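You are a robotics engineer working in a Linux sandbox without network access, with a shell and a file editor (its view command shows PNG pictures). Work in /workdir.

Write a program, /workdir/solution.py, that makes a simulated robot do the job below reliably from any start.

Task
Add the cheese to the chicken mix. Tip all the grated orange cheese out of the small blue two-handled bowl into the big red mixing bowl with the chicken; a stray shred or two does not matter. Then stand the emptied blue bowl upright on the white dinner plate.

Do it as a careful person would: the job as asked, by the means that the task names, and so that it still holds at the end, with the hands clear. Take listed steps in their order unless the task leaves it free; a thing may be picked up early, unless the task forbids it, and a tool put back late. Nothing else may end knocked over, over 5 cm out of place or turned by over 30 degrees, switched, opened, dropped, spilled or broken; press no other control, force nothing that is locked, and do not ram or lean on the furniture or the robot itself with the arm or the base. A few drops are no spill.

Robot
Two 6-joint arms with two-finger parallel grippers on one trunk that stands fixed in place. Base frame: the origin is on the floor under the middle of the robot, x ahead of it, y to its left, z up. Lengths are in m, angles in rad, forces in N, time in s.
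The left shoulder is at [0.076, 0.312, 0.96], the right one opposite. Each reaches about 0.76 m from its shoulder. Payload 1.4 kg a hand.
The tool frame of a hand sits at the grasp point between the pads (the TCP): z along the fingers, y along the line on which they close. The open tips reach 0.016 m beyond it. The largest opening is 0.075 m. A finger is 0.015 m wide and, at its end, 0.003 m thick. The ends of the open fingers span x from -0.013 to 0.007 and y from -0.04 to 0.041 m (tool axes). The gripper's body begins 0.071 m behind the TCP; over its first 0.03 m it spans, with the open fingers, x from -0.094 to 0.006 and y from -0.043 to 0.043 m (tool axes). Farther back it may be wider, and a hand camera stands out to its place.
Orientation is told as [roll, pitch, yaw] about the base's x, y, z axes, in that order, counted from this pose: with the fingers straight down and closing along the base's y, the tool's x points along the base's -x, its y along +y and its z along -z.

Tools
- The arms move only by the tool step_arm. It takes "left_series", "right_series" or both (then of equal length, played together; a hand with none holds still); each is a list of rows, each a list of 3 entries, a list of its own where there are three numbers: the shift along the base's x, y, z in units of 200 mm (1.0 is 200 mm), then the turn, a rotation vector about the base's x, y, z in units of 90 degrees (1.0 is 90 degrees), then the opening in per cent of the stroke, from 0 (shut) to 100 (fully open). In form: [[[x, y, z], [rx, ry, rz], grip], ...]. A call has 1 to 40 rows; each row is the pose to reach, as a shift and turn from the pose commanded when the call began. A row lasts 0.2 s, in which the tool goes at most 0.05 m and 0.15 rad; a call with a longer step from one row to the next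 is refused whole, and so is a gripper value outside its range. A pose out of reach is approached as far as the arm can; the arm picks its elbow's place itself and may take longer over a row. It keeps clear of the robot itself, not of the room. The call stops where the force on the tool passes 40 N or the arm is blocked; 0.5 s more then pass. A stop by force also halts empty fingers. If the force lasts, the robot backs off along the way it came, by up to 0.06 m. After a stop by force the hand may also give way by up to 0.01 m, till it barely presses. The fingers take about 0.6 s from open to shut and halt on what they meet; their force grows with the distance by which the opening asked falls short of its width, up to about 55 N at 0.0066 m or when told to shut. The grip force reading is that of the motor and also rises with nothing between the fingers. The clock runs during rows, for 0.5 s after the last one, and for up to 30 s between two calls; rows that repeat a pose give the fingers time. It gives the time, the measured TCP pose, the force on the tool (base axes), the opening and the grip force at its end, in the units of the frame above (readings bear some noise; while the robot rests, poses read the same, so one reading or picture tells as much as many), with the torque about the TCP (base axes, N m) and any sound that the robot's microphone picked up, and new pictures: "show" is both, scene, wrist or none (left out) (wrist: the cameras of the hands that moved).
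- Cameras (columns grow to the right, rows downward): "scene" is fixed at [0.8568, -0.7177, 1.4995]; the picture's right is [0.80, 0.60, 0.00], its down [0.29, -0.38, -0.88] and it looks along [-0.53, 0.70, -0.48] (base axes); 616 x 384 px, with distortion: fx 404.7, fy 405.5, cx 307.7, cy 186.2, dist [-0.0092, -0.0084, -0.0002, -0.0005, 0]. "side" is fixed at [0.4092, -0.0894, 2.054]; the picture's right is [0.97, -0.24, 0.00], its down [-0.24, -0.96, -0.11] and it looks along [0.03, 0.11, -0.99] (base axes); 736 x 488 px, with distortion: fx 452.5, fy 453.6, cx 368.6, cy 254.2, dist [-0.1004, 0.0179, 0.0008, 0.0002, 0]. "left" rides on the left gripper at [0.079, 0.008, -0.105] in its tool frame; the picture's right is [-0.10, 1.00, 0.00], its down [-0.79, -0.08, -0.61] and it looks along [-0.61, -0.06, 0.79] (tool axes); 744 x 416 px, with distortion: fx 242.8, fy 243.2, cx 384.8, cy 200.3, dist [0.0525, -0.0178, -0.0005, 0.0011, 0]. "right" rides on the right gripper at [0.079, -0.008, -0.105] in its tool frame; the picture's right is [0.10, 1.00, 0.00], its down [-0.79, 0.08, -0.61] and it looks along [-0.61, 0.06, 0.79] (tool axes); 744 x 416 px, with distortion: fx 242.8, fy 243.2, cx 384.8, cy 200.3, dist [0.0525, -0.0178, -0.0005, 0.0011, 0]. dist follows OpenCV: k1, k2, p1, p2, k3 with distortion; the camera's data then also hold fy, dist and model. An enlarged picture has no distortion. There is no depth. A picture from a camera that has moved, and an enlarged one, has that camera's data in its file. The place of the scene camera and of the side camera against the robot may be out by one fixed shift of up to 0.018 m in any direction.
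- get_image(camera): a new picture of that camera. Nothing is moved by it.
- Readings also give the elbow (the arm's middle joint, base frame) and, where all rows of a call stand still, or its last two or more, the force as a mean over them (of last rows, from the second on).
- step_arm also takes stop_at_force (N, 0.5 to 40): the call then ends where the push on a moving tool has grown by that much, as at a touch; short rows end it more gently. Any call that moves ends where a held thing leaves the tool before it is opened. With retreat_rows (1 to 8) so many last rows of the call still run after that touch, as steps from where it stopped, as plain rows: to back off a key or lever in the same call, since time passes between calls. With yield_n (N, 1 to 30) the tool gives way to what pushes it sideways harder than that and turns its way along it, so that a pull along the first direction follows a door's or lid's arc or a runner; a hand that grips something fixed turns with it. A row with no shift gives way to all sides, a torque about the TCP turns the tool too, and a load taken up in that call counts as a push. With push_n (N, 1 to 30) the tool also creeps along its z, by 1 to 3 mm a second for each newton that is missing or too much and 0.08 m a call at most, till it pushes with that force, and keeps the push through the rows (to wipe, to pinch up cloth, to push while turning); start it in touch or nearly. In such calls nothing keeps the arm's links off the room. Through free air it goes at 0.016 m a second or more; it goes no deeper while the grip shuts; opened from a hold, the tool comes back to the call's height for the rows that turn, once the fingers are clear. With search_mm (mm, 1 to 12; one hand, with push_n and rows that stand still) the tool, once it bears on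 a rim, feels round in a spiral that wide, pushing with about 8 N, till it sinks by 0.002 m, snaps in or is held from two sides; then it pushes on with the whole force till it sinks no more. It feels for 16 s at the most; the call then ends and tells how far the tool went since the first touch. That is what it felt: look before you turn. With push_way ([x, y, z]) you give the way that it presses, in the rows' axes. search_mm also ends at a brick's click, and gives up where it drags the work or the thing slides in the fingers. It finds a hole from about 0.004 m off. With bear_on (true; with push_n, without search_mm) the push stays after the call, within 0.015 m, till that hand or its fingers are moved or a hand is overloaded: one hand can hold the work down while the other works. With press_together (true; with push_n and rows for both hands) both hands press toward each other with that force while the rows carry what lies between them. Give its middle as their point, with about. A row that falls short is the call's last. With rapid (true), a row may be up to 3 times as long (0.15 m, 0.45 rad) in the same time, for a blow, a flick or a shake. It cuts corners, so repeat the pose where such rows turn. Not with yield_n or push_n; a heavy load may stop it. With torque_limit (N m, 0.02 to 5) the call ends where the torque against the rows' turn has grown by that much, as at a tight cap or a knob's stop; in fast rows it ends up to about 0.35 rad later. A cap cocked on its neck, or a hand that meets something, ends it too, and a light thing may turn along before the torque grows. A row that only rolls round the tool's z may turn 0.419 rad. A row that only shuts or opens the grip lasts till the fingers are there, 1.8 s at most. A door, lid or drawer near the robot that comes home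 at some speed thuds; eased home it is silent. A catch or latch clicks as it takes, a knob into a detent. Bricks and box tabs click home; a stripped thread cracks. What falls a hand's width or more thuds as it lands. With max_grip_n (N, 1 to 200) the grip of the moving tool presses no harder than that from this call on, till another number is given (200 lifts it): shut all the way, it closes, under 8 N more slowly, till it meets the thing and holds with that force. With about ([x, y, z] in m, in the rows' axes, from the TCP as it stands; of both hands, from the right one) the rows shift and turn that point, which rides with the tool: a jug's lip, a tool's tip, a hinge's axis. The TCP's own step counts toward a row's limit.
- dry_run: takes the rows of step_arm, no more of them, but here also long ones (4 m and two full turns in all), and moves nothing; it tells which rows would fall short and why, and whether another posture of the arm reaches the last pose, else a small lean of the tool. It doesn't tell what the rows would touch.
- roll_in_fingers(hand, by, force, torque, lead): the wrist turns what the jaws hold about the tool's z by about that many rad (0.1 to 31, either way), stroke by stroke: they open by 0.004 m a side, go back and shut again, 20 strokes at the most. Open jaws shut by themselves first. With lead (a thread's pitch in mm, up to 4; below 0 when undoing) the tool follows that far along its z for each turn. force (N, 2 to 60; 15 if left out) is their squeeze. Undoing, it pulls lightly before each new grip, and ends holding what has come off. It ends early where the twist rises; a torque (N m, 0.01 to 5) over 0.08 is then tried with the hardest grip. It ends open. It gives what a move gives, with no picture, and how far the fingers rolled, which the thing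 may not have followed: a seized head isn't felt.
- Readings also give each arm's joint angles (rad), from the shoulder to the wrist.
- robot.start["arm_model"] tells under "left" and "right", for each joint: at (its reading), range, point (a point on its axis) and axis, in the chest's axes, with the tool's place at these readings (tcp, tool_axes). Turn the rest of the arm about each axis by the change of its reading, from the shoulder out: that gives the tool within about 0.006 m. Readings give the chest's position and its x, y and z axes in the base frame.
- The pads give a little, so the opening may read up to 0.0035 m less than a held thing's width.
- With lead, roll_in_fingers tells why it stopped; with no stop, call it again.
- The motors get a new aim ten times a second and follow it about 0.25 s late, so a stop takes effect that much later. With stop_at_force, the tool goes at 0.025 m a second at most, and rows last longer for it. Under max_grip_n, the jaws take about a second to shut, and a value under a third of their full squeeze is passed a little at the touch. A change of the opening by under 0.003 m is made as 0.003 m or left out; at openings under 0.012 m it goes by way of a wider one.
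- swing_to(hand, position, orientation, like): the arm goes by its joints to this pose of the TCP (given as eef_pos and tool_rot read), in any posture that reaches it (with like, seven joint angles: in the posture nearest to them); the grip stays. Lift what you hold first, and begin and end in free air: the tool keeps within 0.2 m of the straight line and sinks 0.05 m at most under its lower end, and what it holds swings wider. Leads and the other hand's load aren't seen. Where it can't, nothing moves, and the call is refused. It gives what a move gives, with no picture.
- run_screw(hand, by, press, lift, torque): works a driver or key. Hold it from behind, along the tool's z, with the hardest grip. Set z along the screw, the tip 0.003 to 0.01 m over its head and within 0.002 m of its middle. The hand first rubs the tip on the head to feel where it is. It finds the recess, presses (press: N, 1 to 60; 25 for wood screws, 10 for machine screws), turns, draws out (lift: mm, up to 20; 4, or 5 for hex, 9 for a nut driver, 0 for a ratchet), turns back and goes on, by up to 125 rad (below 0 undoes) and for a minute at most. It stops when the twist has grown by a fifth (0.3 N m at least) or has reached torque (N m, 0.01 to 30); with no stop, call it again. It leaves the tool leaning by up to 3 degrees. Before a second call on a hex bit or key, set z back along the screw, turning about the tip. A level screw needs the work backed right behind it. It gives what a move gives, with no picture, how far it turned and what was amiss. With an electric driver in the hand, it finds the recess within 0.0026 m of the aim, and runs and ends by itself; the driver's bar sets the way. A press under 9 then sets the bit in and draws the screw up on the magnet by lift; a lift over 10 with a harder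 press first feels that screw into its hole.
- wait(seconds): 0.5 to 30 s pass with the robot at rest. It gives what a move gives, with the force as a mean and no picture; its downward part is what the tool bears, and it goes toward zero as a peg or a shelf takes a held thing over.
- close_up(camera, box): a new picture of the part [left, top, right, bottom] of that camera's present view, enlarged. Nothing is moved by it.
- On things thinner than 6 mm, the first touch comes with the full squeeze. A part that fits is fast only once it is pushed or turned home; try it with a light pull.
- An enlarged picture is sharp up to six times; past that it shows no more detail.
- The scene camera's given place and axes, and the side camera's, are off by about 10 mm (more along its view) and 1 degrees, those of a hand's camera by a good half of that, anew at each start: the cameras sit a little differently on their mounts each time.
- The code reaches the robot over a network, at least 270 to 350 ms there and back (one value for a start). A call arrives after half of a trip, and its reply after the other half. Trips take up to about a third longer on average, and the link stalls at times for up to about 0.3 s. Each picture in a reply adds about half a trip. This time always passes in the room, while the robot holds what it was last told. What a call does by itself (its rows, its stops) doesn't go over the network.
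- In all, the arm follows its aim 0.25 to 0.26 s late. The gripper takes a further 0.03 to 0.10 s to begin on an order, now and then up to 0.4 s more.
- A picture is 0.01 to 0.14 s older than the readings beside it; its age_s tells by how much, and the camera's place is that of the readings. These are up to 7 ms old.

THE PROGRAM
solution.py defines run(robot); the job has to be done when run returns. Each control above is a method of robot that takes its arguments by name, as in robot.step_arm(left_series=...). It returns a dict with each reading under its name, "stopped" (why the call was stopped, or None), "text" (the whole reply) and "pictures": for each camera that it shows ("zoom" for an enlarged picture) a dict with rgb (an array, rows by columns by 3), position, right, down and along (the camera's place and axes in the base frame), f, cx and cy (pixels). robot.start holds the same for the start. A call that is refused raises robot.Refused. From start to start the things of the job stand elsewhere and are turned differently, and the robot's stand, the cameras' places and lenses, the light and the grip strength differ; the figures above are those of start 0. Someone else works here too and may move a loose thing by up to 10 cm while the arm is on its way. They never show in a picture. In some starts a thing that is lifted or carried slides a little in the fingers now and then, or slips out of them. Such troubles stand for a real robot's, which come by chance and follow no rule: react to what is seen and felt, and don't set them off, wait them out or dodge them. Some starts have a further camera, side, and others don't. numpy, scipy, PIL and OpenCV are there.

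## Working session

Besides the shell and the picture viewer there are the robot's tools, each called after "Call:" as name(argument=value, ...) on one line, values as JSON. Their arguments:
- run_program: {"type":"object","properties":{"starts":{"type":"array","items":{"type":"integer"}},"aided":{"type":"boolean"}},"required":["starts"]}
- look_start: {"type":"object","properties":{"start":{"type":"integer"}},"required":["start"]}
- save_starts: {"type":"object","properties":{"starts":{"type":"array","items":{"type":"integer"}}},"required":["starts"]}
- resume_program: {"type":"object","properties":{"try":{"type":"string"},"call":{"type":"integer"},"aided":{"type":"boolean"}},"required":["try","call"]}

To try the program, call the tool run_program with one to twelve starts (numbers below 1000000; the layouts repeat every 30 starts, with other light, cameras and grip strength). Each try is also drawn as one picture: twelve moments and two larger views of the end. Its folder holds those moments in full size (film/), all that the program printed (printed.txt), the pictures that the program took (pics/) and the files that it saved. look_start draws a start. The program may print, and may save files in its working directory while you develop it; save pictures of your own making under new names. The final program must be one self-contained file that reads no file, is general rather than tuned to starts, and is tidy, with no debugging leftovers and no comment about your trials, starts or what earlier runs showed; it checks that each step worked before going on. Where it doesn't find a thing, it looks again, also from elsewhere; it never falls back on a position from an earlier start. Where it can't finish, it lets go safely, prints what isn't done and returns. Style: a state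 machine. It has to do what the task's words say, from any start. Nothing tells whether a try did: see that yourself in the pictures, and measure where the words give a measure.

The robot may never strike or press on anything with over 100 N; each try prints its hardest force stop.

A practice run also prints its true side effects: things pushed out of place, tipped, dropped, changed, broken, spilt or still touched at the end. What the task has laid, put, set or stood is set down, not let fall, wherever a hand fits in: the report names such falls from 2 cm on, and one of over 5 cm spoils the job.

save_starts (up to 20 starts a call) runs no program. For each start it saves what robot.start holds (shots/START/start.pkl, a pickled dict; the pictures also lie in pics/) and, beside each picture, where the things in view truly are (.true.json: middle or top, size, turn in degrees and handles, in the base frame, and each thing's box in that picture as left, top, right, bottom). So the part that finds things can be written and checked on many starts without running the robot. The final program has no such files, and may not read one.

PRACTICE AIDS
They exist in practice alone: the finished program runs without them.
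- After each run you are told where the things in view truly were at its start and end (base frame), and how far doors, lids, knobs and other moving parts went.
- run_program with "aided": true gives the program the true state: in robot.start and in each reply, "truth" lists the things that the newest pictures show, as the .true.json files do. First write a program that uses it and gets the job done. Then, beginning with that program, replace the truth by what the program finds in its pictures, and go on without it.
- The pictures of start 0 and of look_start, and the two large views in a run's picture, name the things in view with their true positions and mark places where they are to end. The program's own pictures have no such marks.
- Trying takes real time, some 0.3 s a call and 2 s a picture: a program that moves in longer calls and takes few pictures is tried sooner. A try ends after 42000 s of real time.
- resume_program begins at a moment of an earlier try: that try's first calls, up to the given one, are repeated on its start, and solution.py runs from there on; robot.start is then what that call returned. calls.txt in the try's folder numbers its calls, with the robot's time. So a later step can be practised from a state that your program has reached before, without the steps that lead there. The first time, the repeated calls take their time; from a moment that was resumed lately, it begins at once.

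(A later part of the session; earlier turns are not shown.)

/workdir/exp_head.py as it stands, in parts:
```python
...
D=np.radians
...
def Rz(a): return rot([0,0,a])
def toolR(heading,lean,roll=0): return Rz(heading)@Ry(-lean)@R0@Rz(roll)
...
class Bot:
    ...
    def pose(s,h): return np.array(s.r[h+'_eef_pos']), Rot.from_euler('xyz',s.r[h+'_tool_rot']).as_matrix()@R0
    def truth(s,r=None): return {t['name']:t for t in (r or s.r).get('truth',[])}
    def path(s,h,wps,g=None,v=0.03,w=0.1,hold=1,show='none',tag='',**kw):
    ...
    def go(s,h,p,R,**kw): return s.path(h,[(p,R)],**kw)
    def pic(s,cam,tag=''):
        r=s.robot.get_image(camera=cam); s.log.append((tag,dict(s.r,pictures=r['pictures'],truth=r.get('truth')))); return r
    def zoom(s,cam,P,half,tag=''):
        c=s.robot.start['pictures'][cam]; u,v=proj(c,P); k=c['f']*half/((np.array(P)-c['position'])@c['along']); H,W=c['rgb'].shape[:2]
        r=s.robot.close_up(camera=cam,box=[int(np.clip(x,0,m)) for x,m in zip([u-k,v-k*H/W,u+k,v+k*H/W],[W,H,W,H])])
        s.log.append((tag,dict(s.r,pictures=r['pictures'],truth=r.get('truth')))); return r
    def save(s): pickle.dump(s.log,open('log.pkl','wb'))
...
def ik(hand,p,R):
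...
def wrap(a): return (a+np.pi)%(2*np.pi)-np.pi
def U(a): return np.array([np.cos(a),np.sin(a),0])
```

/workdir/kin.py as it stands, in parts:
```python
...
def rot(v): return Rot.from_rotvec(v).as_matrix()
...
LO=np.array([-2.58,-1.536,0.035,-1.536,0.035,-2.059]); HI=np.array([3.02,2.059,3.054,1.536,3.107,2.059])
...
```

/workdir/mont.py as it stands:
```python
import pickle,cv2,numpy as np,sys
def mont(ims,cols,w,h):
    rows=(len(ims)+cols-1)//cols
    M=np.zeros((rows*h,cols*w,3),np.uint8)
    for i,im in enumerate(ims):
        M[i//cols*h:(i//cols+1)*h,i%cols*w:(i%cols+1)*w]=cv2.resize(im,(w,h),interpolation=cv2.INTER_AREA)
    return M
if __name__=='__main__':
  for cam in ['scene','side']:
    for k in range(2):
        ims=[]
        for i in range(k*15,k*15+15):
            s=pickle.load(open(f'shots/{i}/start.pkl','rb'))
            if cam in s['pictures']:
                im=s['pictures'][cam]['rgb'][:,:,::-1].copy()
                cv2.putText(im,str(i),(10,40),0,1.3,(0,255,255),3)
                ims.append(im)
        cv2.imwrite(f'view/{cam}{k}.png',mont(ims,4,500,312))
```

Call:
resume_program(try="runs/006_start0", call=11, aided=true)

```text
start 0: the program ran to its end; ended at 47 s after 9 calls; force stops 0; side effects: spilled 26 ml or g; cheese bowl was dropped, not set down; something was spilt; picture: runs/008_start0/film.png
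truly, at the start (base frame, m): cheese bowl middle [0.476, -0.298, 0.946], turned -141.0 degrees; mixing bowl middle [0.57, 0.02, 0.966], turned -90.0 degrees; dinner plate middle [0.52, 0.32, 0.922], turned -90.0 degrees; spoon rest middle [0.687, -0.285, 0.917], turned -89.0 degrees; wooden spoon middle [0.687, -0.295, 0.922], turned -89.0 degrees; right pan cupboard door middle [0.409, -0.453, 0.511], turned to 0.0 degrees (shut 0.0, open 108.0)
truly, at the end (base frame, m): cheese bowl middle [0.592, -0.418, 0.946], turned -154.0 degrees; mixing bowl middle [0.57, 0.02, 0.966], turned -90.0 degrees; dinner plate middle [0.52, 0.32, 0.922], turned -90.0 degrees; wooden spoon middle [0.689, -0.296, 0.922], turned -88.0 degrees; spoon rest middle [0.696, -0.286, 0.917], turned -85.0 degrees; ramekin middle [0.73, -0.525, 0.939], turned -90.0 degrees
truly, parts that move: right pan cupboard door turns from 0 (shut) to 108 (open) degrees: 0 at the start, 0 to 0 on the way, 0 at the end
 tool [ 0.0692 -0.0232 -0.0082]
lift2 right t 29.2 err mm [ 3.5 -0.8 -2.6] deg [ 0.  -0.   0.6] F [0.0, 1.2, -4.8] T [-0.31, -0.26, -0.04] open 0.0076 55.4 q [-0.466, 0.297, 0.0, 1.829, -0.557, 0.414, 1.573] None []
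    lift2 bowl [0.466, -0.292, 1.11] -140.0 3 in tool [ 0.08   -0.0244 -0.0134]
down right t 31.8 err mm [-5.7  2.7 15.4] deg [-0.9 -1.9  0.4] F [1.3, -0.2, -2.1] T [-0.26, -0.28, 0.01] open 0.0076 54.9 q [-0.469, 0.492, 0.0, 2.08, -1.042, 0.414, 1.574] None []
    down bowl [0.458, -0.288, 0.996] -140.0 5 in tool [ 0.0804 -0.0236 -0.0128]
lift2 right t 34.2 err mm [  4.   -1.6 -16.3] deg [ 1.   2.  -0.2] F [-0.3, 0.3, -8.3] T [-0.32, -0.36, 0.01] open 0.0076 55.1 q [-0.468, 0.304, 0.0, 1.861, -0.555, 0.426, 1.571] None []
    lift2 bowl [0.467, -0.292, 1.098] -140.0 1 in tool [ 0.0793 -0.0257 -0.0132]
down right t 36.5 err mm [-2.6  1.  16.5] deg [-0.8 -1.4  0. ] F [-1.7, 0.7, -3.1] T [-0.26, -0.26, -0.03] open 0.008 54.8 q [-0.469, 0.492, 0.0, 2.068, -1.018, 0.421, 1.569] None []
    down bowl [0.462, -0.291, 0.995] -139.0 7 in tool [ 0.0786 -0.0263 -0.0134]
lift2 right t 38.9 err mm [  4.4  -1.6 -15.4] deg [ 0.5  1.1 -0.4] F [-1.5, -0.2, -7.5] T [-0.33, -0.37, 0.02] open 0.008 55.0 q [-0.466, 0.304, 0.0, 1.864, -0.578, 0.431, 1.573] None []
    lift2 bowl [0.468, -0.294, 1.096] -140.0 4 in tool [ 0.0776 -0.0272 -0.0144]
side right t 41.8 err mm [-1.5 -0.9 -5.8] deg [-0.8  2.7 -0.4] F [-5.5, 0.7, -8.5] T [-0.23, -0.37, 0.04] open 0.008 55.2 q [-0.08, 0.264, 0.0, 1.716, -0.346, 0.817, 1.546] None []
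    side bowl [0.511, -0.144, 1.136] -140.0 3 in tool [ 0.0778 -0.0274 -0.0147]
lift2 right t 44.6 err mm [-1.1  3.6 14.6] deg [-0.3 -3.6  0.9] F [0.8, 0.2, -2.7] T [-0.23, -0.26, 0.0] open 0.0096 56.1 q [-0.463, 0.278, 0.0, 1.841, -0.663, 0.414, 1.632] None []
    lift2 bowl [0.472, -0.299, 1.1] -139.0 26 in tool [ 0.0667 -0.0481 -0.0144]
side right t 45.6 err mm [ -50.1 -145.9   -6.9] deg [ 2.3 -2.4  0.2] F [0.5, -2.0, -2.3] T [-0.02, 0.02, 0.05] open 0.0 31.7 q [-0.459, 0.271, 0.0, 1.84, -0.679, 0.431, 1.702] stopped in row 1 (right hand): the held thing left the tool; the commanded pose is now the measured one []
    side bowl [0.592, -0.418, 0.946] -154.0 0 in tool [-0.1043 -0.2135 -0.0087]
lift2 right t 47.1 err mm [0.2 1.1 3.8] deg [-0.2 -0.7  0.1] F [1.4, 0.6, 1.3] T [0.02, -0.02, -0.04] open 0.0 31.5 q [-0.466, 0.272, 0.0, 1.841, -0.559, 0.424, 1.574] None []
    lift2 bowl [0.592, -0.418, 0.946] -154.0 0 in tool [-0.099  -0.1958  0.0041]
```

```bash
cd /workdir; cat exp_head.py - > solution.py <<'E'
def run(robot):
    B=Bot(robot); T=B.truth(); h='right'; B.grip[h]=0
    def show(tag):
        t=B.truth().get('cheese bowl'); p,R=B.pose(h)
        if t: print('   ',tag,'bowl',t['centre'],t['yaw'],t['tilt'],'in tool',R.T@(np.array(t['centre'])-p))
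    hd=D(39); c=np.array([0.476,-0.298,0.967])
    G=c+0.066*U(hd-np.pi/2)+0.008*U(hd);RG=toolR(hd,D(90),D(90))
    show('start')
    for z in [0.1,0.17,0.22]:
        B.go(h,G+[0,0,z],RG,v=0.006,show='wrist',tag='lift2'); show(z)
    for k in range(2):
        B.go(h,G+[0.05,0.15,0.22],RG,v=0.006,show='wrist',tag='side'); show('side')
        B.go(h,G+[0,0,0.22],RG,v=0.006,show='wrist',tag='lift2'); show('lift2')
    B.go(h,G+[0,0,0.06],RG,v=0.006,show='wrist',tag='down'); show('down')
    B.go(h,G+[0,0,0.17],RG,v=0.02,show='wrist',tag='fast'); show('fast')
E
```

```text
(no output)
```

Call:
resume_program(try="runs/006_start0", call=11, aided=true)

```text
start 0: the program ran to its end; ended at 73 s after 9 calls; force stops 0; side effects: cheese bowl is still touched; picture: runs/009_start0/film.png
truly, at the start (base frame, m): cheese bowl middle [0.476, -0.298, 0.946], turned -141.0 degrees; mixing bowl middle [0.57, 0.02, 0.966], turned -90.0 degrees; dinner plate middle [0.52, 0.32, 0.922], turned -90.0 degrees; spoon rest middle [0.687, -0.285, 0.917], turned -89.0 degrees; wooden spoon middle [0.687, -0.295, 0.922], turned -89.0 degrees; right pan cupboard door middle [0.409, -0.453, 0.511], turned to 0.0 degrees (shut 0.0, open 108.0)
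truly, at the end (base frame, m): cheese bowl middle [0.481, -0.294, 1.098], turned -145.0 degrees; mixing bowl middle [0.57, 0.02, 0.966], turned -90.0 degrees; dinner plate middle [0.52, 0.32, 0.922], turned -90.0 degrees; wooden spoon middle [0.687, -0.295, 0.922], turned -89.0 degrees; spoon rest middle [0.687, -0.285, 0.917], turned -89.0 degrees; ramekin middle [0.73, -0.525, 0.939], turned -90.0 degrees; chip bowl middle [0.73, -0.7, 0.953], turned -90.0 degrees
truly, parts that move: right pan cupboard door turns from 0 (shut) to 108 (open) degrees: 0 at the start, 0 to 0 on the way, 0 at the end
    start bowl [0.474, -0.295, 0.957] -142.0 1 in tool [ 0.0692 -0.0232 -0.0082]
lift2 right t 30.6 err mm [ 0.8  0.8 -5.5] deg [0.  0.2 0.3] F [0.0, 0.4, -8.2] T [-0.32, -0.33, -0.03] open 0.008 55.4 q [-0.466, 0.403, 0.0, 2.0, -0.829, 0.419, 1.569] None []
    0.1 bowl [0.474, -0.295, 1.039] -141.0 2 in tool [ 0.0695 -0.0227 -0.0084]
lift2 right t 34.5 err mm [ 3.7 -0.9 -1. ] deg [0.  0.2 0.5] F [1.1, 0.0, -7.2] T [-0.32, -0.38, 0.0] open 0.008 54.9 q [-0.466, 0.295, 0.0, 1.822, -0.543, 0.414, 1.569] None []
    0.17 bowl [0.477, -0.297, 1.113] -141.0 2 in tool [ 0.0693 -0.0232 -0.0082]
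lift2 right t 37.4 err mm [ 2.2 -1.   0.3] deg [0.5 0.4 0.2] F [-0.6, 0.5, -8.7] T [-0.3, -0.3, 0.0] open 0.008 55.1 q [-0.468, 0.246, 0.0, 1.681, -0.358, 0.419, 1.581] None []
    0.22 bowl [0.475, -0.297, 1.165] -141.0 2 in tool [ 0.0694 -0.023  -0.009 ]
side right t 44.0 err mm [-3.1 -0.6 -5.8] deg [-1.9  2.3 -0.9] F [-2.5, -0.8, -5.7] T [-0.3, -0.22, 0.02] open 0.008 54.8 q [-0.079, 0.241, 0.0, 1.653, -0.251, 0.829, 1.522] None []
    side bowl [0.524, -0.144, 1.158] -146.0 3 in tool [ 0.0689 -0.0234 -0.0041]
lift2 right t 50.7 err mm [-2.5  4.3 18.9] deg [ 1.  -3.7  1. ] F [-1.1, 0.6, -1.6] T [-0.32, -0.18, -0.06] open 0.008 55.0 q [-0.463, 0.236, 0.0, 1.7, -0.517, 0.414, 1.682] None []
    lift2 bowl [0.474, -0.287, 1.182] -143.0 6 in tool [ 0.0716 -0.0217 -0.0036]
side right t 57.2 err mm [  1.6  -4.1 -18. ] deg [-0.2  3.9 -1. ] F [-5.6, -0.3, -7.7] T [-0.23, -0.24, 0.07] open 0.008 55.2 q [-0.086, 0.265, 0.0, 1.674, -0.291, 0.82, 1.559] None []
    side bowl [0.528, -0.146, 1.149] -146.0 3 in tool [ 0.0696 -0.0231 -0.0038]
lift2 right t 63.6 err mm [-0.1  2.1  9.8] deg [ 0.4 -2.6  0.7] F [-1.8, 1.0, -7.1] T [-0.29, -0.21, -0.02] open 0.008 55.4 q [-0.464, 0.243, 0.0, 1.696, -0.469, 0.415, 1.641] None []
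    lift2 bowl [0.477, -0.29, 1.173] -144.0 4 in tool [ 0.0705 -0.0221 -0.0035]
down right t 70.5 err mm [-5.4  3.  13.6] deg [ 0.  -1.3  0.3] F [0.4, 0.5, -3.6] T [-0.23, -0.12, 0.06] open 0.008 54.4 q [-0.468, 0.449, 0.0, 2.066, -0.988, 0.417, 1.597] None []
    down bowl [0.471, -0.287, 1.018] -144.0 3 in tool [ 0.0724 -0.0215 -0.0027]
fast right t 72.7 err mm [  5.   -3.2 -18.6] deg [ 1.1  1.7 -0.1] F [0.5, 0.1, -8.4] T [-0.28, -0.27, 0.05] open 0.008 54.7 q [-0.469, 0.316, 0.0, 1.861, -0.579, 0.422, 1.58] None []
    fast bowl [0.481, -0.294, 1.098] -145.0 1 in tool [ 0.0709 -0.0228 -0.0034]
```

```bash
cd /workdir; ls runs/008_start0/pics runs/009_start0/pics | grep png | tr '\n' ' '; python3 -c "
import cv2,glob,numpy as np
from mont import mont
fs=['runs/006_start0/pics/012_right.png','runs/006_start0/pics/014_right.png']+sorted(glob.glob('runs/008_start0/pics/*right.png'))[-7:]
ims=[]
for f in fs:
    im=cv2.imread(f); im=(255*(im/255.)**0.55).astype(np.uint8); im=im[120:340,200:560].copy(); cv2.putText(im,f[5:8]+f[-14:-10],(5,22),0,0.5,(0,255,255),1); ims.append(im)
cv2.imwrite('view/a.png',mont(ims,3,600,367))"
```

```text
015_right.png 015_scene.png 016_right.png 017_right.png 019_right.png 020_right.png 021_right.png 023_right.png 024_right.png 026_right.png 027_right.png 016_right.png 016_scene.png 017_right.png 018_right.png 020_right.png 021_right.png 023_right.png 025_right.png 027_right.png 029_right.png 031_right.png 
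```

View /workdir/view/a.png

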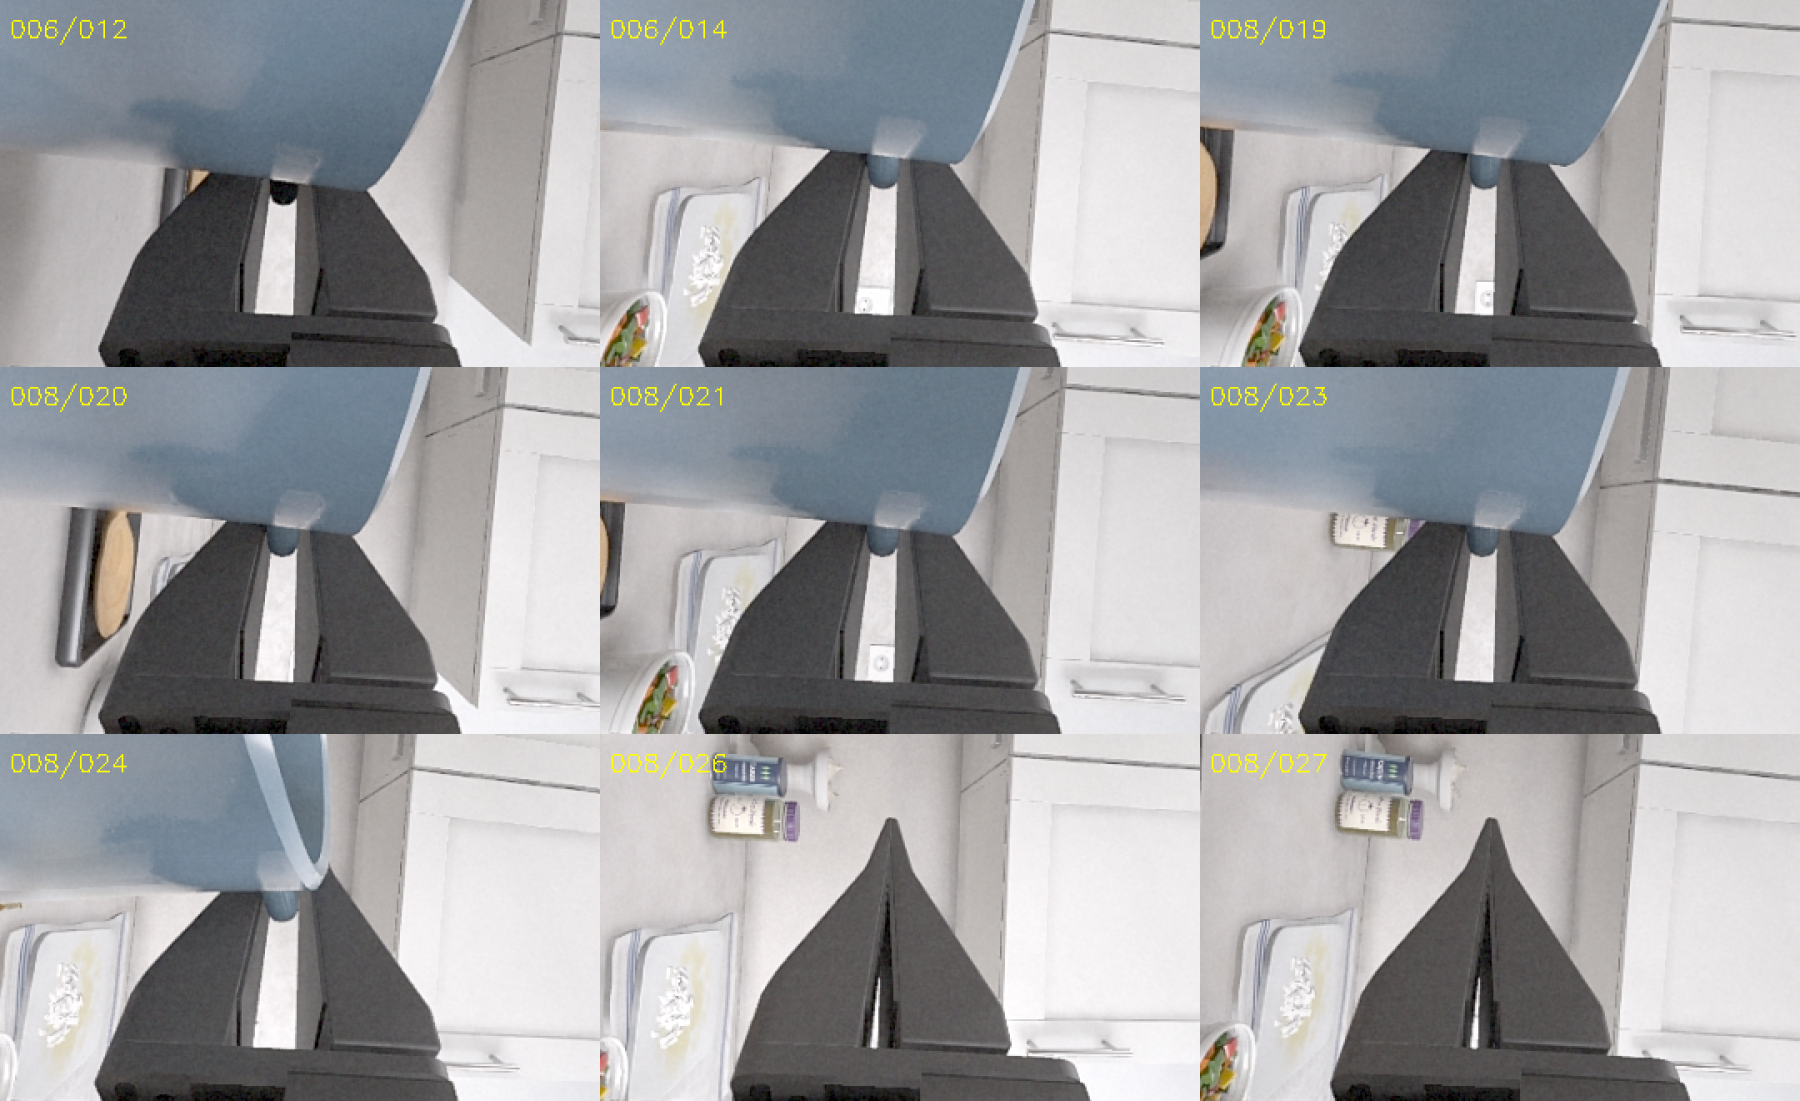

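```bash
cd /workdir; cat > an2.py <<'E'
from kin import *
D=np.radians
def ikv(p,R):
    W=p-0.1662*R[...,2]-0.0441*R[...,0]-np.array([0.06,-0.3,0.96])
    a=np.arctan2(W[...,1],W[...,0]); c,s=np.cos(a),np.sin(a)
    def loc(v): return np.stack([c*v[...,0]+s*v[...,1],-s*v[...,0]+c*v[...,1],v[...,2]+0*c],-1)
    z=loc(R[...,2]); x=loc(R[...,0])
    yaw=np.arcsin(z[...,1]); pitch=np.arctan2(z[...,0],z[...,2]); pitch=np.where(pitch<-1.5,pitch+2*np.pi,pitch)
    r=np.hypot(W[...,0],W[...,1])-0.02-0.074*np.sin(pitch); h=W[...,2]-0.074*np.cos(pitch)
    e=np.arccos(np.clip((r*r+h*h-0.264**2-0.2523**2)/(2*0.264*0.2523),-1,1))
    q2=np.arctan2(r,h)-np.arctan2(0.2523*np.sin(e),0.264+0.2523*np.cos(e))
    x0=np.stack([np.cos(pitch),0*pitch,-np.sin(pitch)],-1); y0=np.cross(z,x0)
    return np.stack([a,q2,e+0.24,pitch-q2-e-0.24,np.pi/2-yaw,np.arctan2((x*y0).sum(-1),(x*x0).sum(-1))],-1)
lo=LO+0.08; lo[2]=0.55; hi=HI-0.08
body=np.array([[x,y,z] for x in(-0.094,0.006) for y in(-0.04,0.04) for z in(-0.065,-0.1)]+[[0.09,0,-0.1]]+[[-0.044+0.03*np.cos(t),0.03*np.sin(t),z] for t in np.arange(8)*np.pi/4 for z in(-0.13,-0.19)])
for side in [1,-1]:
 for phi in [20,35,45,55]:
  print('phi',phi,'side',side)
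  for th in [0,20,35,50,65,80,100,120,135,150]:
    out=[]
    for lam in [-45,-20,0,20,45,70]:
        # bowl frame: origin rim centre, grasp at y=-side*0.057, heading +x ; lip azimuth
        la=side*(np.pi/2+D(lam)); u=np.array([np.cos(la),np.sin(la),0])
        tilt=rot(np.cross([0,0,1],u)*D(th)); Rt=toolR(0,D(phi)); tcp=np.array([0.005,-side*0.057,-0.015])
        lip=0.057*u
        low=min((tilt@(u*0.059+[0,0,-0.072]-lip))[2],0)
        hp=(tcp+body@Rt.T-lip)@tilt.T
        near=np.hypot(hp[:,0],hp[:,1])<0.19
        zl=1.022+max(0.015-low,0.015-hp[near,2].min(),0.02)
        hd,dist=np.meshgrid(D(np.arange(-120,121,5.)),np.arange(0.4,0.85,0.005),indexing='ij')
        Rh=Rot.from_rotvec(np.outer(hd.ravel(),[0,0,1])).as_matrix()
        p=np.stack([0.06+dist.ravel(),-0.3+0*dist.ravel(),zl+0*dist.ravel()],1)+Rh@(tilt@(tcp-lip))
        q=ikv(p,Rh@tilt@Rt); ok=((q>lo)&(q<hi)).all(1)
        if ok.any():
            i=np.argmax(np.where(ok,dist.ravel(),0)); out.append(f'{dist.ravel()[i]:.2f}@{np.degrees(hd.ravel()[i]):4.0f} z{zl:.2f}')
        else: out.append('      --       ')
    print(f'  th {th:3d}',' | '.join(out))
 break
E
python3 an2.py
```

```text
phi 20 side 1
  th   0       --        |       --        |       --        |       --        |       --        |       --       
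  th  20       --        |       --        |       --        |       --        | 0.42@ -20 z1.11 | 0.44@ -35 z1.11
  th  35       --        |       --        | 0.40@  30 z1.10 | 0.43@  10 z1.10 | 0.48@   0 z1.10 | 0.51@ -20 z1.10
  th  50 0.45@ 110 z1.08 | 0.47@  90 z1.08 | 0.49@  70 z1.08 | 0.52@  35 z1.08 | 0.56@  10 z1.08 | 0.59@ -15 z1.08
  th  65 0.54@ 105 z1.07 | 0.58@ 105 z1.07 | 0.59@  70 z1.07 | 0.61@  45 z1.07 | 0.64@  10 z1.07 | 0.67@ -15 z1.07
  th  80 0.58@  90 z1.05 | 0.67@ 105 z1.05 | 0.68@  80 z1.05 | 0.69@  50 z1.05 | 0.71@  15 z1.05 | 0.72@ -10 z1.06
  th 100 0.53@  60 z1.04 | 0.75@ 110 z1.04 | 0.75@  80 z1.04 | 0.76@  55 z1.04 | 0.76@  25 z1.04 | 0.76@   0 z1.08
  th 120       --        | 0.78@ 110 z1.05 | 0.78@  80 z1.04 | 0.78@  55 z1.04 | 0.77@  25 z1.08 | 0.75@  -5 z1.09
  th 135       --        | 0.78@ 110 z1.10 | 0.77@  80 z1.10 | 0.76@  55 z1.11 | 0.75@  20 z1.12 | 0.73@  -5 z1.13
  th 150       --        | 0.75@ 110 z1.15 | 0.74@  75 z1.15 | 0.73@  50 z1.15 |       --        |       --       
phi 35 side 1
  th   0 0.55@ -40 z1.11 | 0.54@ -45 z1.11 | 0.53@ -45 z1.11 | 0.52@ -45 z1.11 | 0.49@ -50 z1.11 | 0.47@ -50 z1.11
  th  20       --        | 0.43@  -5 z1.11 | 0.46@ -20 z1.11 | 0.49@ -20 z1.11 | 0.51@ -35 z1.11 | 0.53@ -35 z1.11
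  th  35       --        | 0.42@  20 z1.10 | 0.47@   5 z1.10 | 0.51@  -5 z1.10 | 0.56@ -15 z1.10 | 0.59@ -30 z1.10
  th  50 0.41@  90 z1.08 | 0.47@  60 z1.08 | 0.52@  30 z1.08 | 0.58@  20 z1.08 | 0.63@   0 z1.08 | 0.66@ -25 z1.08
  th  65 0.50@ 100 z1.07 | 0.56@  75 z1.07 | 0.60@  50 z1.07 | 0.64@  20 z1.07 | 0.69@   5 z1.07 | 0.71@ -15 z1.07
  th  80 0.58@  95 z1.05 | 0.65@  85 z1.05 | 0.68@  55 z1.05 | 0.71@  35 z1.05 | 0.73@  10 z1.05 | 0.74@ -10 z1.08
  th 100 0.59@  70 z1.04 | 0.74@  95 z1.04 | 0.75@  70 z1.04 | 0.76@  35 z1.04 | 0.76@  10 z1.04 | 0.74@ -15 z1.08
  th 120       --        | 0.78@ 110 z1.04 | 0.78@  65 z1.04 | 0.77@  45 z1.07 | 0.75@  10 z1.10 | 0.72@ -10 z1.12
  th 135       --        | 0.78@ 110 z1.08 | 0.78@  70 z1.09 | 0.76@  40 z1.11 | 0.73@   5 z1.13 |       --       
  th 150       --        | 0.76@ 110 z1.14 | 0.75@  70 z1.14 | 0.73@  35 z1.15 |       --        |       --       
phi 45 side 1
  th   0 0.60@ -35 z1.11 | 0.59@ -45 z1.11 | 0.58@ -45 z1.11 | 0.56@ -50 z1.11 | 0.54@ -45 z1.11 | 0.52@ -45 z1.11
  th  20 0.47@ -10 z1.11 | 0.50@ -20 z1.11 | 0.52@ -25 z1.11 | 0.55@ -25 z1.11 | 0.57@ -30 z1.11 | 0.58@ -35 z1.11
  th  35       --        | 0.47@   0 z1.10 | 0.52@  -5 z1.10 | 0.57@ -15 z1.10 | 0.61@ -25 z1.10 | 0.64@ -25 z1.10
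  th  50 0.40@  60 z1.08 | 0.49@  35 z1.08 | 0.56@  15 z1.08 | 0.62@  10 z1.08 | 0.66@ -15 z1.08 | 0.69@ -25 z1.08
  th  65 0.48@  95 z1.07 | 0.56@  60 z1.07 | 0.62@  30 z1.07 | 0.67@  10 z1.07 | 0.71@ -10 z1.07 | 0.72@ -20 z1.08
  th  80 0.56@  90 z1.05 | 0.64@  70 z1.05 | 0.68@  45 z1.05 | 0.72@  20 z1.05 | 0.74@   5 z1.05 | 0.74@ -15 z1.08
  th 100 0.61@  75 z1.04 | 0.73@  85 z1.04 | 0.75@  55 z1.04 | 0.76@  35 z1.04 | 0.75@   0 z1.06 | 0.73@ -15 z1.10
  th 120 0.50@  45 z1.04 | 0.76@ 115 z1.04 | 0.78@  60 z1.04 | 0.77@  30 z1.07 | 0.74@   0 z1.11 |       --       
  th 135       --        | 0.77@ 115 z1.07 | 0.78@  60 z1.07 | 0.76@  30 z1.11 | 0.72@  -5 z1.14 |       --       
  th 150       --        | 0.76@ 110 z1.11 | 0.76@  70 z1.13 | 0.74@  30 z1.15 | 0.69@ -20 z1.17 |       --       
phi 55 side 1
  th   0 0.66@ -30 z1.11 | 0.65@ -35 z1.11 | 0.63@ -40 z1.11 | 0.61@ -45 z1.11 | 0.59@ -50 z1.11 | 0.57@ -40 z1.11
  th  20 0.54@ -25 z1.11 | 0.56@ -20 z1.11 | 0.58@ -25 z1.11 | 0.60@ -30 z1.11 | 0.62@ -30 z1.11 | 0.63@ -30 z1.11
  th  35 0.46@   0 z1.10 | 0.52@  -5 z1.10 | 0.58@  -5 z1.10 | 0.62@ -10 z1.10 | 0.66@ -30 z1.10 | 0.68@ -35 z1.10
  th  50 0.43@  30 z1.08 | 0.52@  15 z1.08 | 0.60@  10 z1.08 | 0.65@  -5 z1.08 | 0.70@ -15 z1.08 | 0.71@ -35 z1.09
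  th  65 0.46@  70 z1.07 | 0.57@  45 z1.07 | 0.64@  20 z1.07 | 0.69@   5 z1.07 | 0.73@ -10 z1.07 | 0.73@ -20 z1.09
  th  80 0.55@  90 z1.05 | 0.63@  60 z1.05 | 0.69@  40 z1.05 | 0.73@  10 z1.05 | 0.75@   0 z1.05 | 0.73@ -25 z1.09
  th 100 0.61@  75 z1.04 | 0.71@  70 z1.04 | 0.75@  45 z1.04 | 0.76@  20 z1.04 | 0.75@  -5 z1.07 | 0.71@ -25 z1.12
  th 120 0.57@  50 z1.04 | 0.49@ 120 z1.04 | 0.78@  55 z1.04 | 0.77@  20 z1.07 | 0.73@  -5 z1.11 |       --       
  th 135       --        | 0.76@ 115 z1.06 | 0.78@  65 z1.07 | 0.76@  20 z1.10 | 0.72@ -15 z1.14 |       --       
  th 150       --        | 0.75@ 115 z1.10 | 0.76@  70 z1.11 | 0.75@  25 z1.14 | 0.70@ -20 z1.16 |       --       
```

```bash
cd /workdir; cat exp_head.py - > solution.py <<'E'
def run(robot):
    B=Bot(robot); T=B.truth(); h='right'
    def show(tag):
        t=B.truth().get('cheese bowl'); p,R=B.pose(h)
        if t: print('   ',tag,'bowl',t['centre'],t['yaw'],t['tilt'],'in tool',R.T@(np.array(t['centre'])-p))
    for hand,s in [('right',-1),('left',1)]:
        p,R=B.pose(hand)
        B.path(hand,[([0.24,p[1],max(p[2],1.0)-0.01],toolR(0,D(10))),([0.26,0.33*s,1.06],toolR(0,D(38))),([0.30,0.33*s,1.17],toolR(0,D(38)))],show='both',tag='survey')
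    T=B.truth(); phi=D(40)
    def plan():
        t=B.truth()['cheese bowl']; c=np.array(t['centre']); c[2]=0.982
        mid=wrap(2*(D(t['yaw'])+np.pi/2))/2
        hd=mid-np.clip(mid,-D(40),D(40))
        return c+0.0565*U(hd-np.pi/2)+0.004*U(hd),hd
    G,hd=plan(); RG=toolR(hd,phi)
    B.go(h,G+[0,0,0.10]-0.08*U(hd),RG,show='wrist',tag='look')
    G,hd=plan(); RG=toolR(hd,phi)
    B.go(h,G+[0,0,0.04]-0.01*U(hd),RG,g=50,show='wrist',tag='pre'); show('pre')
    G,hd=plan(); RG=toolR(hd,phi)
    B.go(h,G+[0,0,0.003],RG,v=0.01,show='wrist',tag='in'); show('in')
    B.go(h,*B.pose(h),g=17,hold=3,tag='narrow')
    B.go(h,G+[0,0,-0.018],RG,v=0.005,show='wrist',tag='deep'); show('deep')
    B.go(h,*B.pose(h),g=0,hold=4,show='wrist',tag='shut'); show('shut')
    B.zoom('side',G,0.13)
    B.go(h,G+[0,0,0.04],RG,v=0.01,show='wrist',tag='lift'); show('lift')
    red=np.array(B.truth().get('mixing bowl',T['mixing bowl'])['centre']); az=np.arctan2(red[1]+0.3,red[0]-0.06); dist=np.hypot(red[1]+0.3,red[0]-0.06)
    TH=[0,35,50,65,80,100,120,140]
    def pourpose(th):
        lam=D(np.interp(th,TH,[45,45,45,45,35,20,10,5])); psi=D(np.interp(th,TH,[-30,-20,-10,0,15,35,50,60]))
        zl=np.interp(th,TH,[1.13,1.115,1.10,1.085,1.07,1.065,1.075,1.10])
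        u=U(np.pi/2+lam); M=Rz(az+psi)@rot(np.cross([0,0,1],u)*D(th))
        d=dist
        while True:
            p=np.array([0.06,-0.3,zl])+d*U(az)+M@(np.array([0.004,-0.0565,-0.018])-0.057*u); R=M@toolR(0,phi)
            q=ik(h,p,R)
            if (q is not None and q[2]>0.55 and q[3]<1.47) or d<0.3: return p,R
            d-=0.005
    p,R=pourpose(20)
    B.path(h,[(np.array([min(G[0],0.48),G[1],1.11]),toolR(0,D(55))),(p,R)],v=0.015,show='wrist',tag='over'); show('over')
    for a,b in [(20,45),(45,60),(60,75),(75,90),(90,105),(105,120),(120,135)]:
        B.path(h,[pourpose(t) for t in np.arange(a+5,b+1,5)],w=0.06,v=0.015,show='wrist',tag=f'pour{b}'); show(b)
        B.pic('left')
    B.zoom('side',red+[0,0,0.1],0.25)
    B.path(h,[pourpose(t) for t in np.arange(130,19,-10)],w=0.1,show='wrist',tag='back'); show('back')
    B.zoom('side',red+[-0.05,0,0.1],0.25)
    B.save()
E
```

```text
(no output)
```

Call:
run_program(starts=[0,4], aided=true)

```text
start 0: the program ran to its end; ended at 55 s after 28 calls; force stops 0; side effects: cheese bowl tipped; cheese bowl is still touched; picture: runs/010_start0/film.png
truly, at the start (base frame, m): cheese bowl middle [0.476, -0.298, 0.946], turned -141.0 degrees; mixing bowl middle [0.57, 0.02, 0.966], turned -90.0 degrees; dinner plate middle [0.52, 0.32, 0.922], turned -90.0 degrees; spoon rest middle [0.687, -0.285, 0.917], turned -89.0 degrees; wooden spoon middle [0.687, -0.295, 0.922], turned -89.0 degrees; right pan cupboard door middle [0.409, -0.453, 0.511], turned to 0.0 degrees (shut 0.0, open 108.0)
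truly, at the end (base frame, m): cheese bowl middle [0.56, 0.024, 1.167], turned -115.0 degrees; mixing bowl middle [0.57, 0.02, 0.966], turned -90.0 degrees; dinner plate middle [0.52, 0.32, 0.922], turned -90.0 degrees; spoon rest middle [0.687, -0.285, 0.917], turned -89.0 degrees
truly, parts that move: right pan cupboard door turns from 0 (shut) to 108 (open) degrees: 0 at the start, 0 to 0 on the way, 0 at the end
3.7, -2.6] T [-0.24, 0.17, -0.04] open 0.0056 55.0 q [0.555, 0.733, 0.0, 0.747, 0.421, 2.032, -0.408] None []
    45 bowl [0.639, -0.007, 1.084] -111.0 47 in tool [0.0159 0.0565 0.016 ]
pour60 right t 35.3 err mm [ 11.6  11.1 -13.4] deg [0.7 2.1 2.6] F [7.4, 4.9, -2.4] T [-0.23, 0.14, -0.05] open 0.0056 55.6 q [0.576, 0.557, 0.0, 1.211, -0.175, 1.913, -0.632] None []
    60 bowl [0.639, 0.018, 1.108] -102.0 62 in tool [0.0136 0.0582 0.0152]
pour75 right t 38.8 err mm [  8.    7.9 -69. ] deg [-4.1 12.8  3.4] F [1.6, 1.6, -5.1] T [-0.16, -0.19, -0.05] open 0.0056 55.4 q [0.567, 0.492, 0.0, 1.524, -0.398, 1.707, -0.853] stopped in row 8 (right hand): the arm was blocked; the commanded pose is now the measured one []
    75 bowl [0.616, 0.021, 1.05] -91.0 67 in tool [0.0112 0.0576 0.0154]
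pour90 right t 42.9 err mm [ 24.8  15.8 -85.9] deg [-5.2 14.7  4. ] F [0.5, 1.2, -4.7] T [-0.09, -0.18, 0.02] open 0.0044 55.3 q [0.567, 0.527, 0.0, 1.635, -0.628, 1.532, -1.126] stopped in row 11 (right hand): the arm was blocked; the commanded pose is now the measured one []
    90 bowl [0.617, 0.037, 1.036] -83.0 79 in tool [0.0082 0.0573 0.0177]
pour105 right t 46.8 err mm [ 23.   12.  -10.3] deg [-0.5  2.7  4.1] F [5.4, 3.9, -5.4] T [-0.08, 0.3, -0.01] open 0.0044 55.2 q [0.572, 0.504, 0.0, 1.717, -1.012, 1.396, -1.417] None []
    105 bowl [0.609, 0.043, 1.125] -95.0 105 in tool [0.0068 0.0547 0.0187]
pour120 right t 49.8 err mm [-3.  -0.3 34. ] deg [ 1.3 -3.6  3.5] F [1.8, 2.0, -2.5] T [-0.07, 0.37, -0.01] open 0.0044 54.8 q [0.581, 0.456, 0.0, 1.852, -1.319, 1.281, -1.66] None []
    120 bowl [0.566, 0.034, 1.187] -110.0 126 in tool [0.0052 0.0499 0.0196]
pour135 right t 52.0 err mm [13.2 -2.5  7.2] deg [ 0.8  9.1 -0. ] F [-0.5, -0.3, -2.2] T [-0.13, 0.34, 0.01] open 0.0044 55.3 q [0.586, 0.473, 0.0, 1.934, -1.417, 1.288, -1.733] None [('right hand out of reach, approached as far as the arm can', 'row 4 (row 4: joint 4 at its end (1 is at the shoulder); short by 0.005 m and 0.052 rad)')]
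    135 bowl [0.56, 0.024, 1.167] -114.0 129 in tool [0.0093 0.0495 0.0189]
back right t 54.0 err mm [-47.6 118.3  55.4] deg [-69.9 -89.   39.9] F [0.5, -0.1, -2.3] T [-0.04, 0.3, 0.0] open 0.0044 54.9 q [0.586, 0.473, 0.0, 1.934, -1.417, 1.288, -1.74] None [('right hand out of reach, approached as far as the arm can', 'row 1 (row 1: joint 4 at its end (1 is at the shoulder); short by 0.01 m and 0.07 rad)')]
    back bowl [0.56, 0.024, 1.167] -115.0 129 in tool [0.0092 0.0496 0.0189]

start 4: the program ran to its end; ended at 64 s after 28 calls; force stops 0; side effects: cheese bowl tipped; cheese bowl is still touched; picture: runs/010_start4/film.png
truly, at the start (base frame, m): cheese bowl middle [0.523, -0.341, 0.946], turned -168.0 degrees; mixing bowl middle [0.67, 0.02, 0.966], turned -90.0 degrees; dinner plate middle [0.588, 0.344, 0.922], turned -9.0 degrees; top worktop unit drawer middle [0.708, 0.42, 0.78], slid to 0.0 (shut 0.0, open 0.475)
truly, at the end (base frame, m): cheese bowl middle [0.636, -0.074, 1.104], turned -124.0 degrees; mixing bowl middle [0.67, 0.02, 0.966], turned -90.0 degrees; dinner plate middle [0.588, 0.344, 0.922], turned -9.0 degrees; spoon rest middle [0.787, -0.285, 0.917], turned -89.0 degrees; wooden spoon middle [0.787, -0.295, 0.922], turned -89.0 degrees
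truly, parts that move: top worktop unit drawer slides from 0 (shut) to 475 (open) mm: 0 at the start, 0 to 0 on the way, 0 at the end
.0203]
pour45 right t 33.6 err mm [ 10.3   2.  -27.1] deg [-0.7  3.8  2.7] F [6.8, 3.3, -1.9] T [-0.23, -0.04, -0.08] open 0.0073 50.0 q [0.476, 0.838, 0.0, 0.539, 0.515, 2.032, -0.405] None []
    45 bowl [0.672, -0.049, 1.079] -116.0 42 in tool [0.025  0.0603 0.021 ]
pour60 right t 36.7 err mm [ 6.7  6.6 -6.4] deg [0.5 1.9 2.5] F [-13.2, -6.7, -11.4] T [-0.19, -0.04, -0.06] open 0.0073 50.1 q [0.497, 0.956, 0.0, 0.496, 0.141, 1.915, -0.639] None []
    60 bowl [0.718, -0.003, 1.101] -106.0 59 in tool [0.0264 0.0641 0.0177]
pour75 right t 39.8 err mm [ 13.6  10.4 -29.2] deg [0.9 3.6 3.6] F [18.0, 10.1, -3.6] T [-0.25, 0.12, -0.11] open 0.0073 50.4 q [0.49, 0.918, 0.0, 0.822, -0.304, 1.709, -0.864] None []
    75 bowl [0.731, 0.023, 1.072] -94.0 71 in tool [0.0267 0.0724 0.0139]
pour90 right t 43.4 err mm [ 18.1  11.4 -70.8] deg [-3.4 13.4  5.7] F [2.0, 0.1, -4.0] T [-0.11, -0.21, 0.0] open 0.0066 50.2 q [0.483, 0.841, 0.0, 1.082, -0.421, 1.499, -1.122] stopped in row 8 (right hand): the arm was blocked; the commanded pose is now the measured one []
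    90 bowl [0.71, 0.028, 1.031] -82.0 76 in tool [0.0196 0.0746 0.0132]
pour105 right t 47.5 err mm [ 34.4  17.3 -87.2] deg [-5.  13.9  4.3] F [1.2, 1.7, -3.4] T [0.03, -0.19, -0.03] open 0.0066 50.3 q [0.494, 0.878, 0.0, 1.196, -0.653, 1.391, -1.405] stopped in row 11 (right hand): the arm was blocked; the commanded pose is now the measured one []
    105 bowl [0.712, 0.038, 1.017] -82.0 89 in tool [0.014  0.0777 0.0124]
pour120 right t 51.9 err mm [ 36.  19. -59.] deg [-4.1 11.3  3.6] F [0.5, 1.6, -3.1] T [0.0, -0.08, -0.01] open 0.0066 49.9 q [0.501, 0.871, 0.0, 1.292, -0.913, 1.295, -1.623] stopped in row 12 (right hand): the arm was blocked; the commanded pose is now the measured one []
    120 bowl [0.703, 0.045, 1.053] -91.0 105 in tool [0.0089 0.0793 0.0112]
pour135 right t 55.6 err mm [ 7.2  6.4 11.1] deg [-0.  -0.1  2.4] F [-6.6, -2.5, -2.3] T [-0.04, 0.35, 0.0] open 0.0066 50.6 q [0.494, 0.869, 0.0, 1.332, -1.323, 1.183, -1.782] None []
    135 bowl [0.669, 0.04, 1.149] -107.0 132 in tool [0.0012 0.0783 0.0094]
back right t 62.8 err mm [48.2 40.9 25.1] deg [-25.  -11.5   6.8] F [2.0, 1.8, -1.8] T [-0.13, 0.06, 0.05] open 0.0063 50.8 q [0.534, 0.848, 0.0, 0.361, 0.789, 2.279, -0.447] None [('right hand out of reach, approached as far as the arm can', 'row 26 (row 26: the arm is stretched; short by 0.006 m and 0.035 rad)')]
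    back bowl [0.636, -0.074, 1.104] -124.0 48 in tool [0.0152 0.065  0.0242]
```

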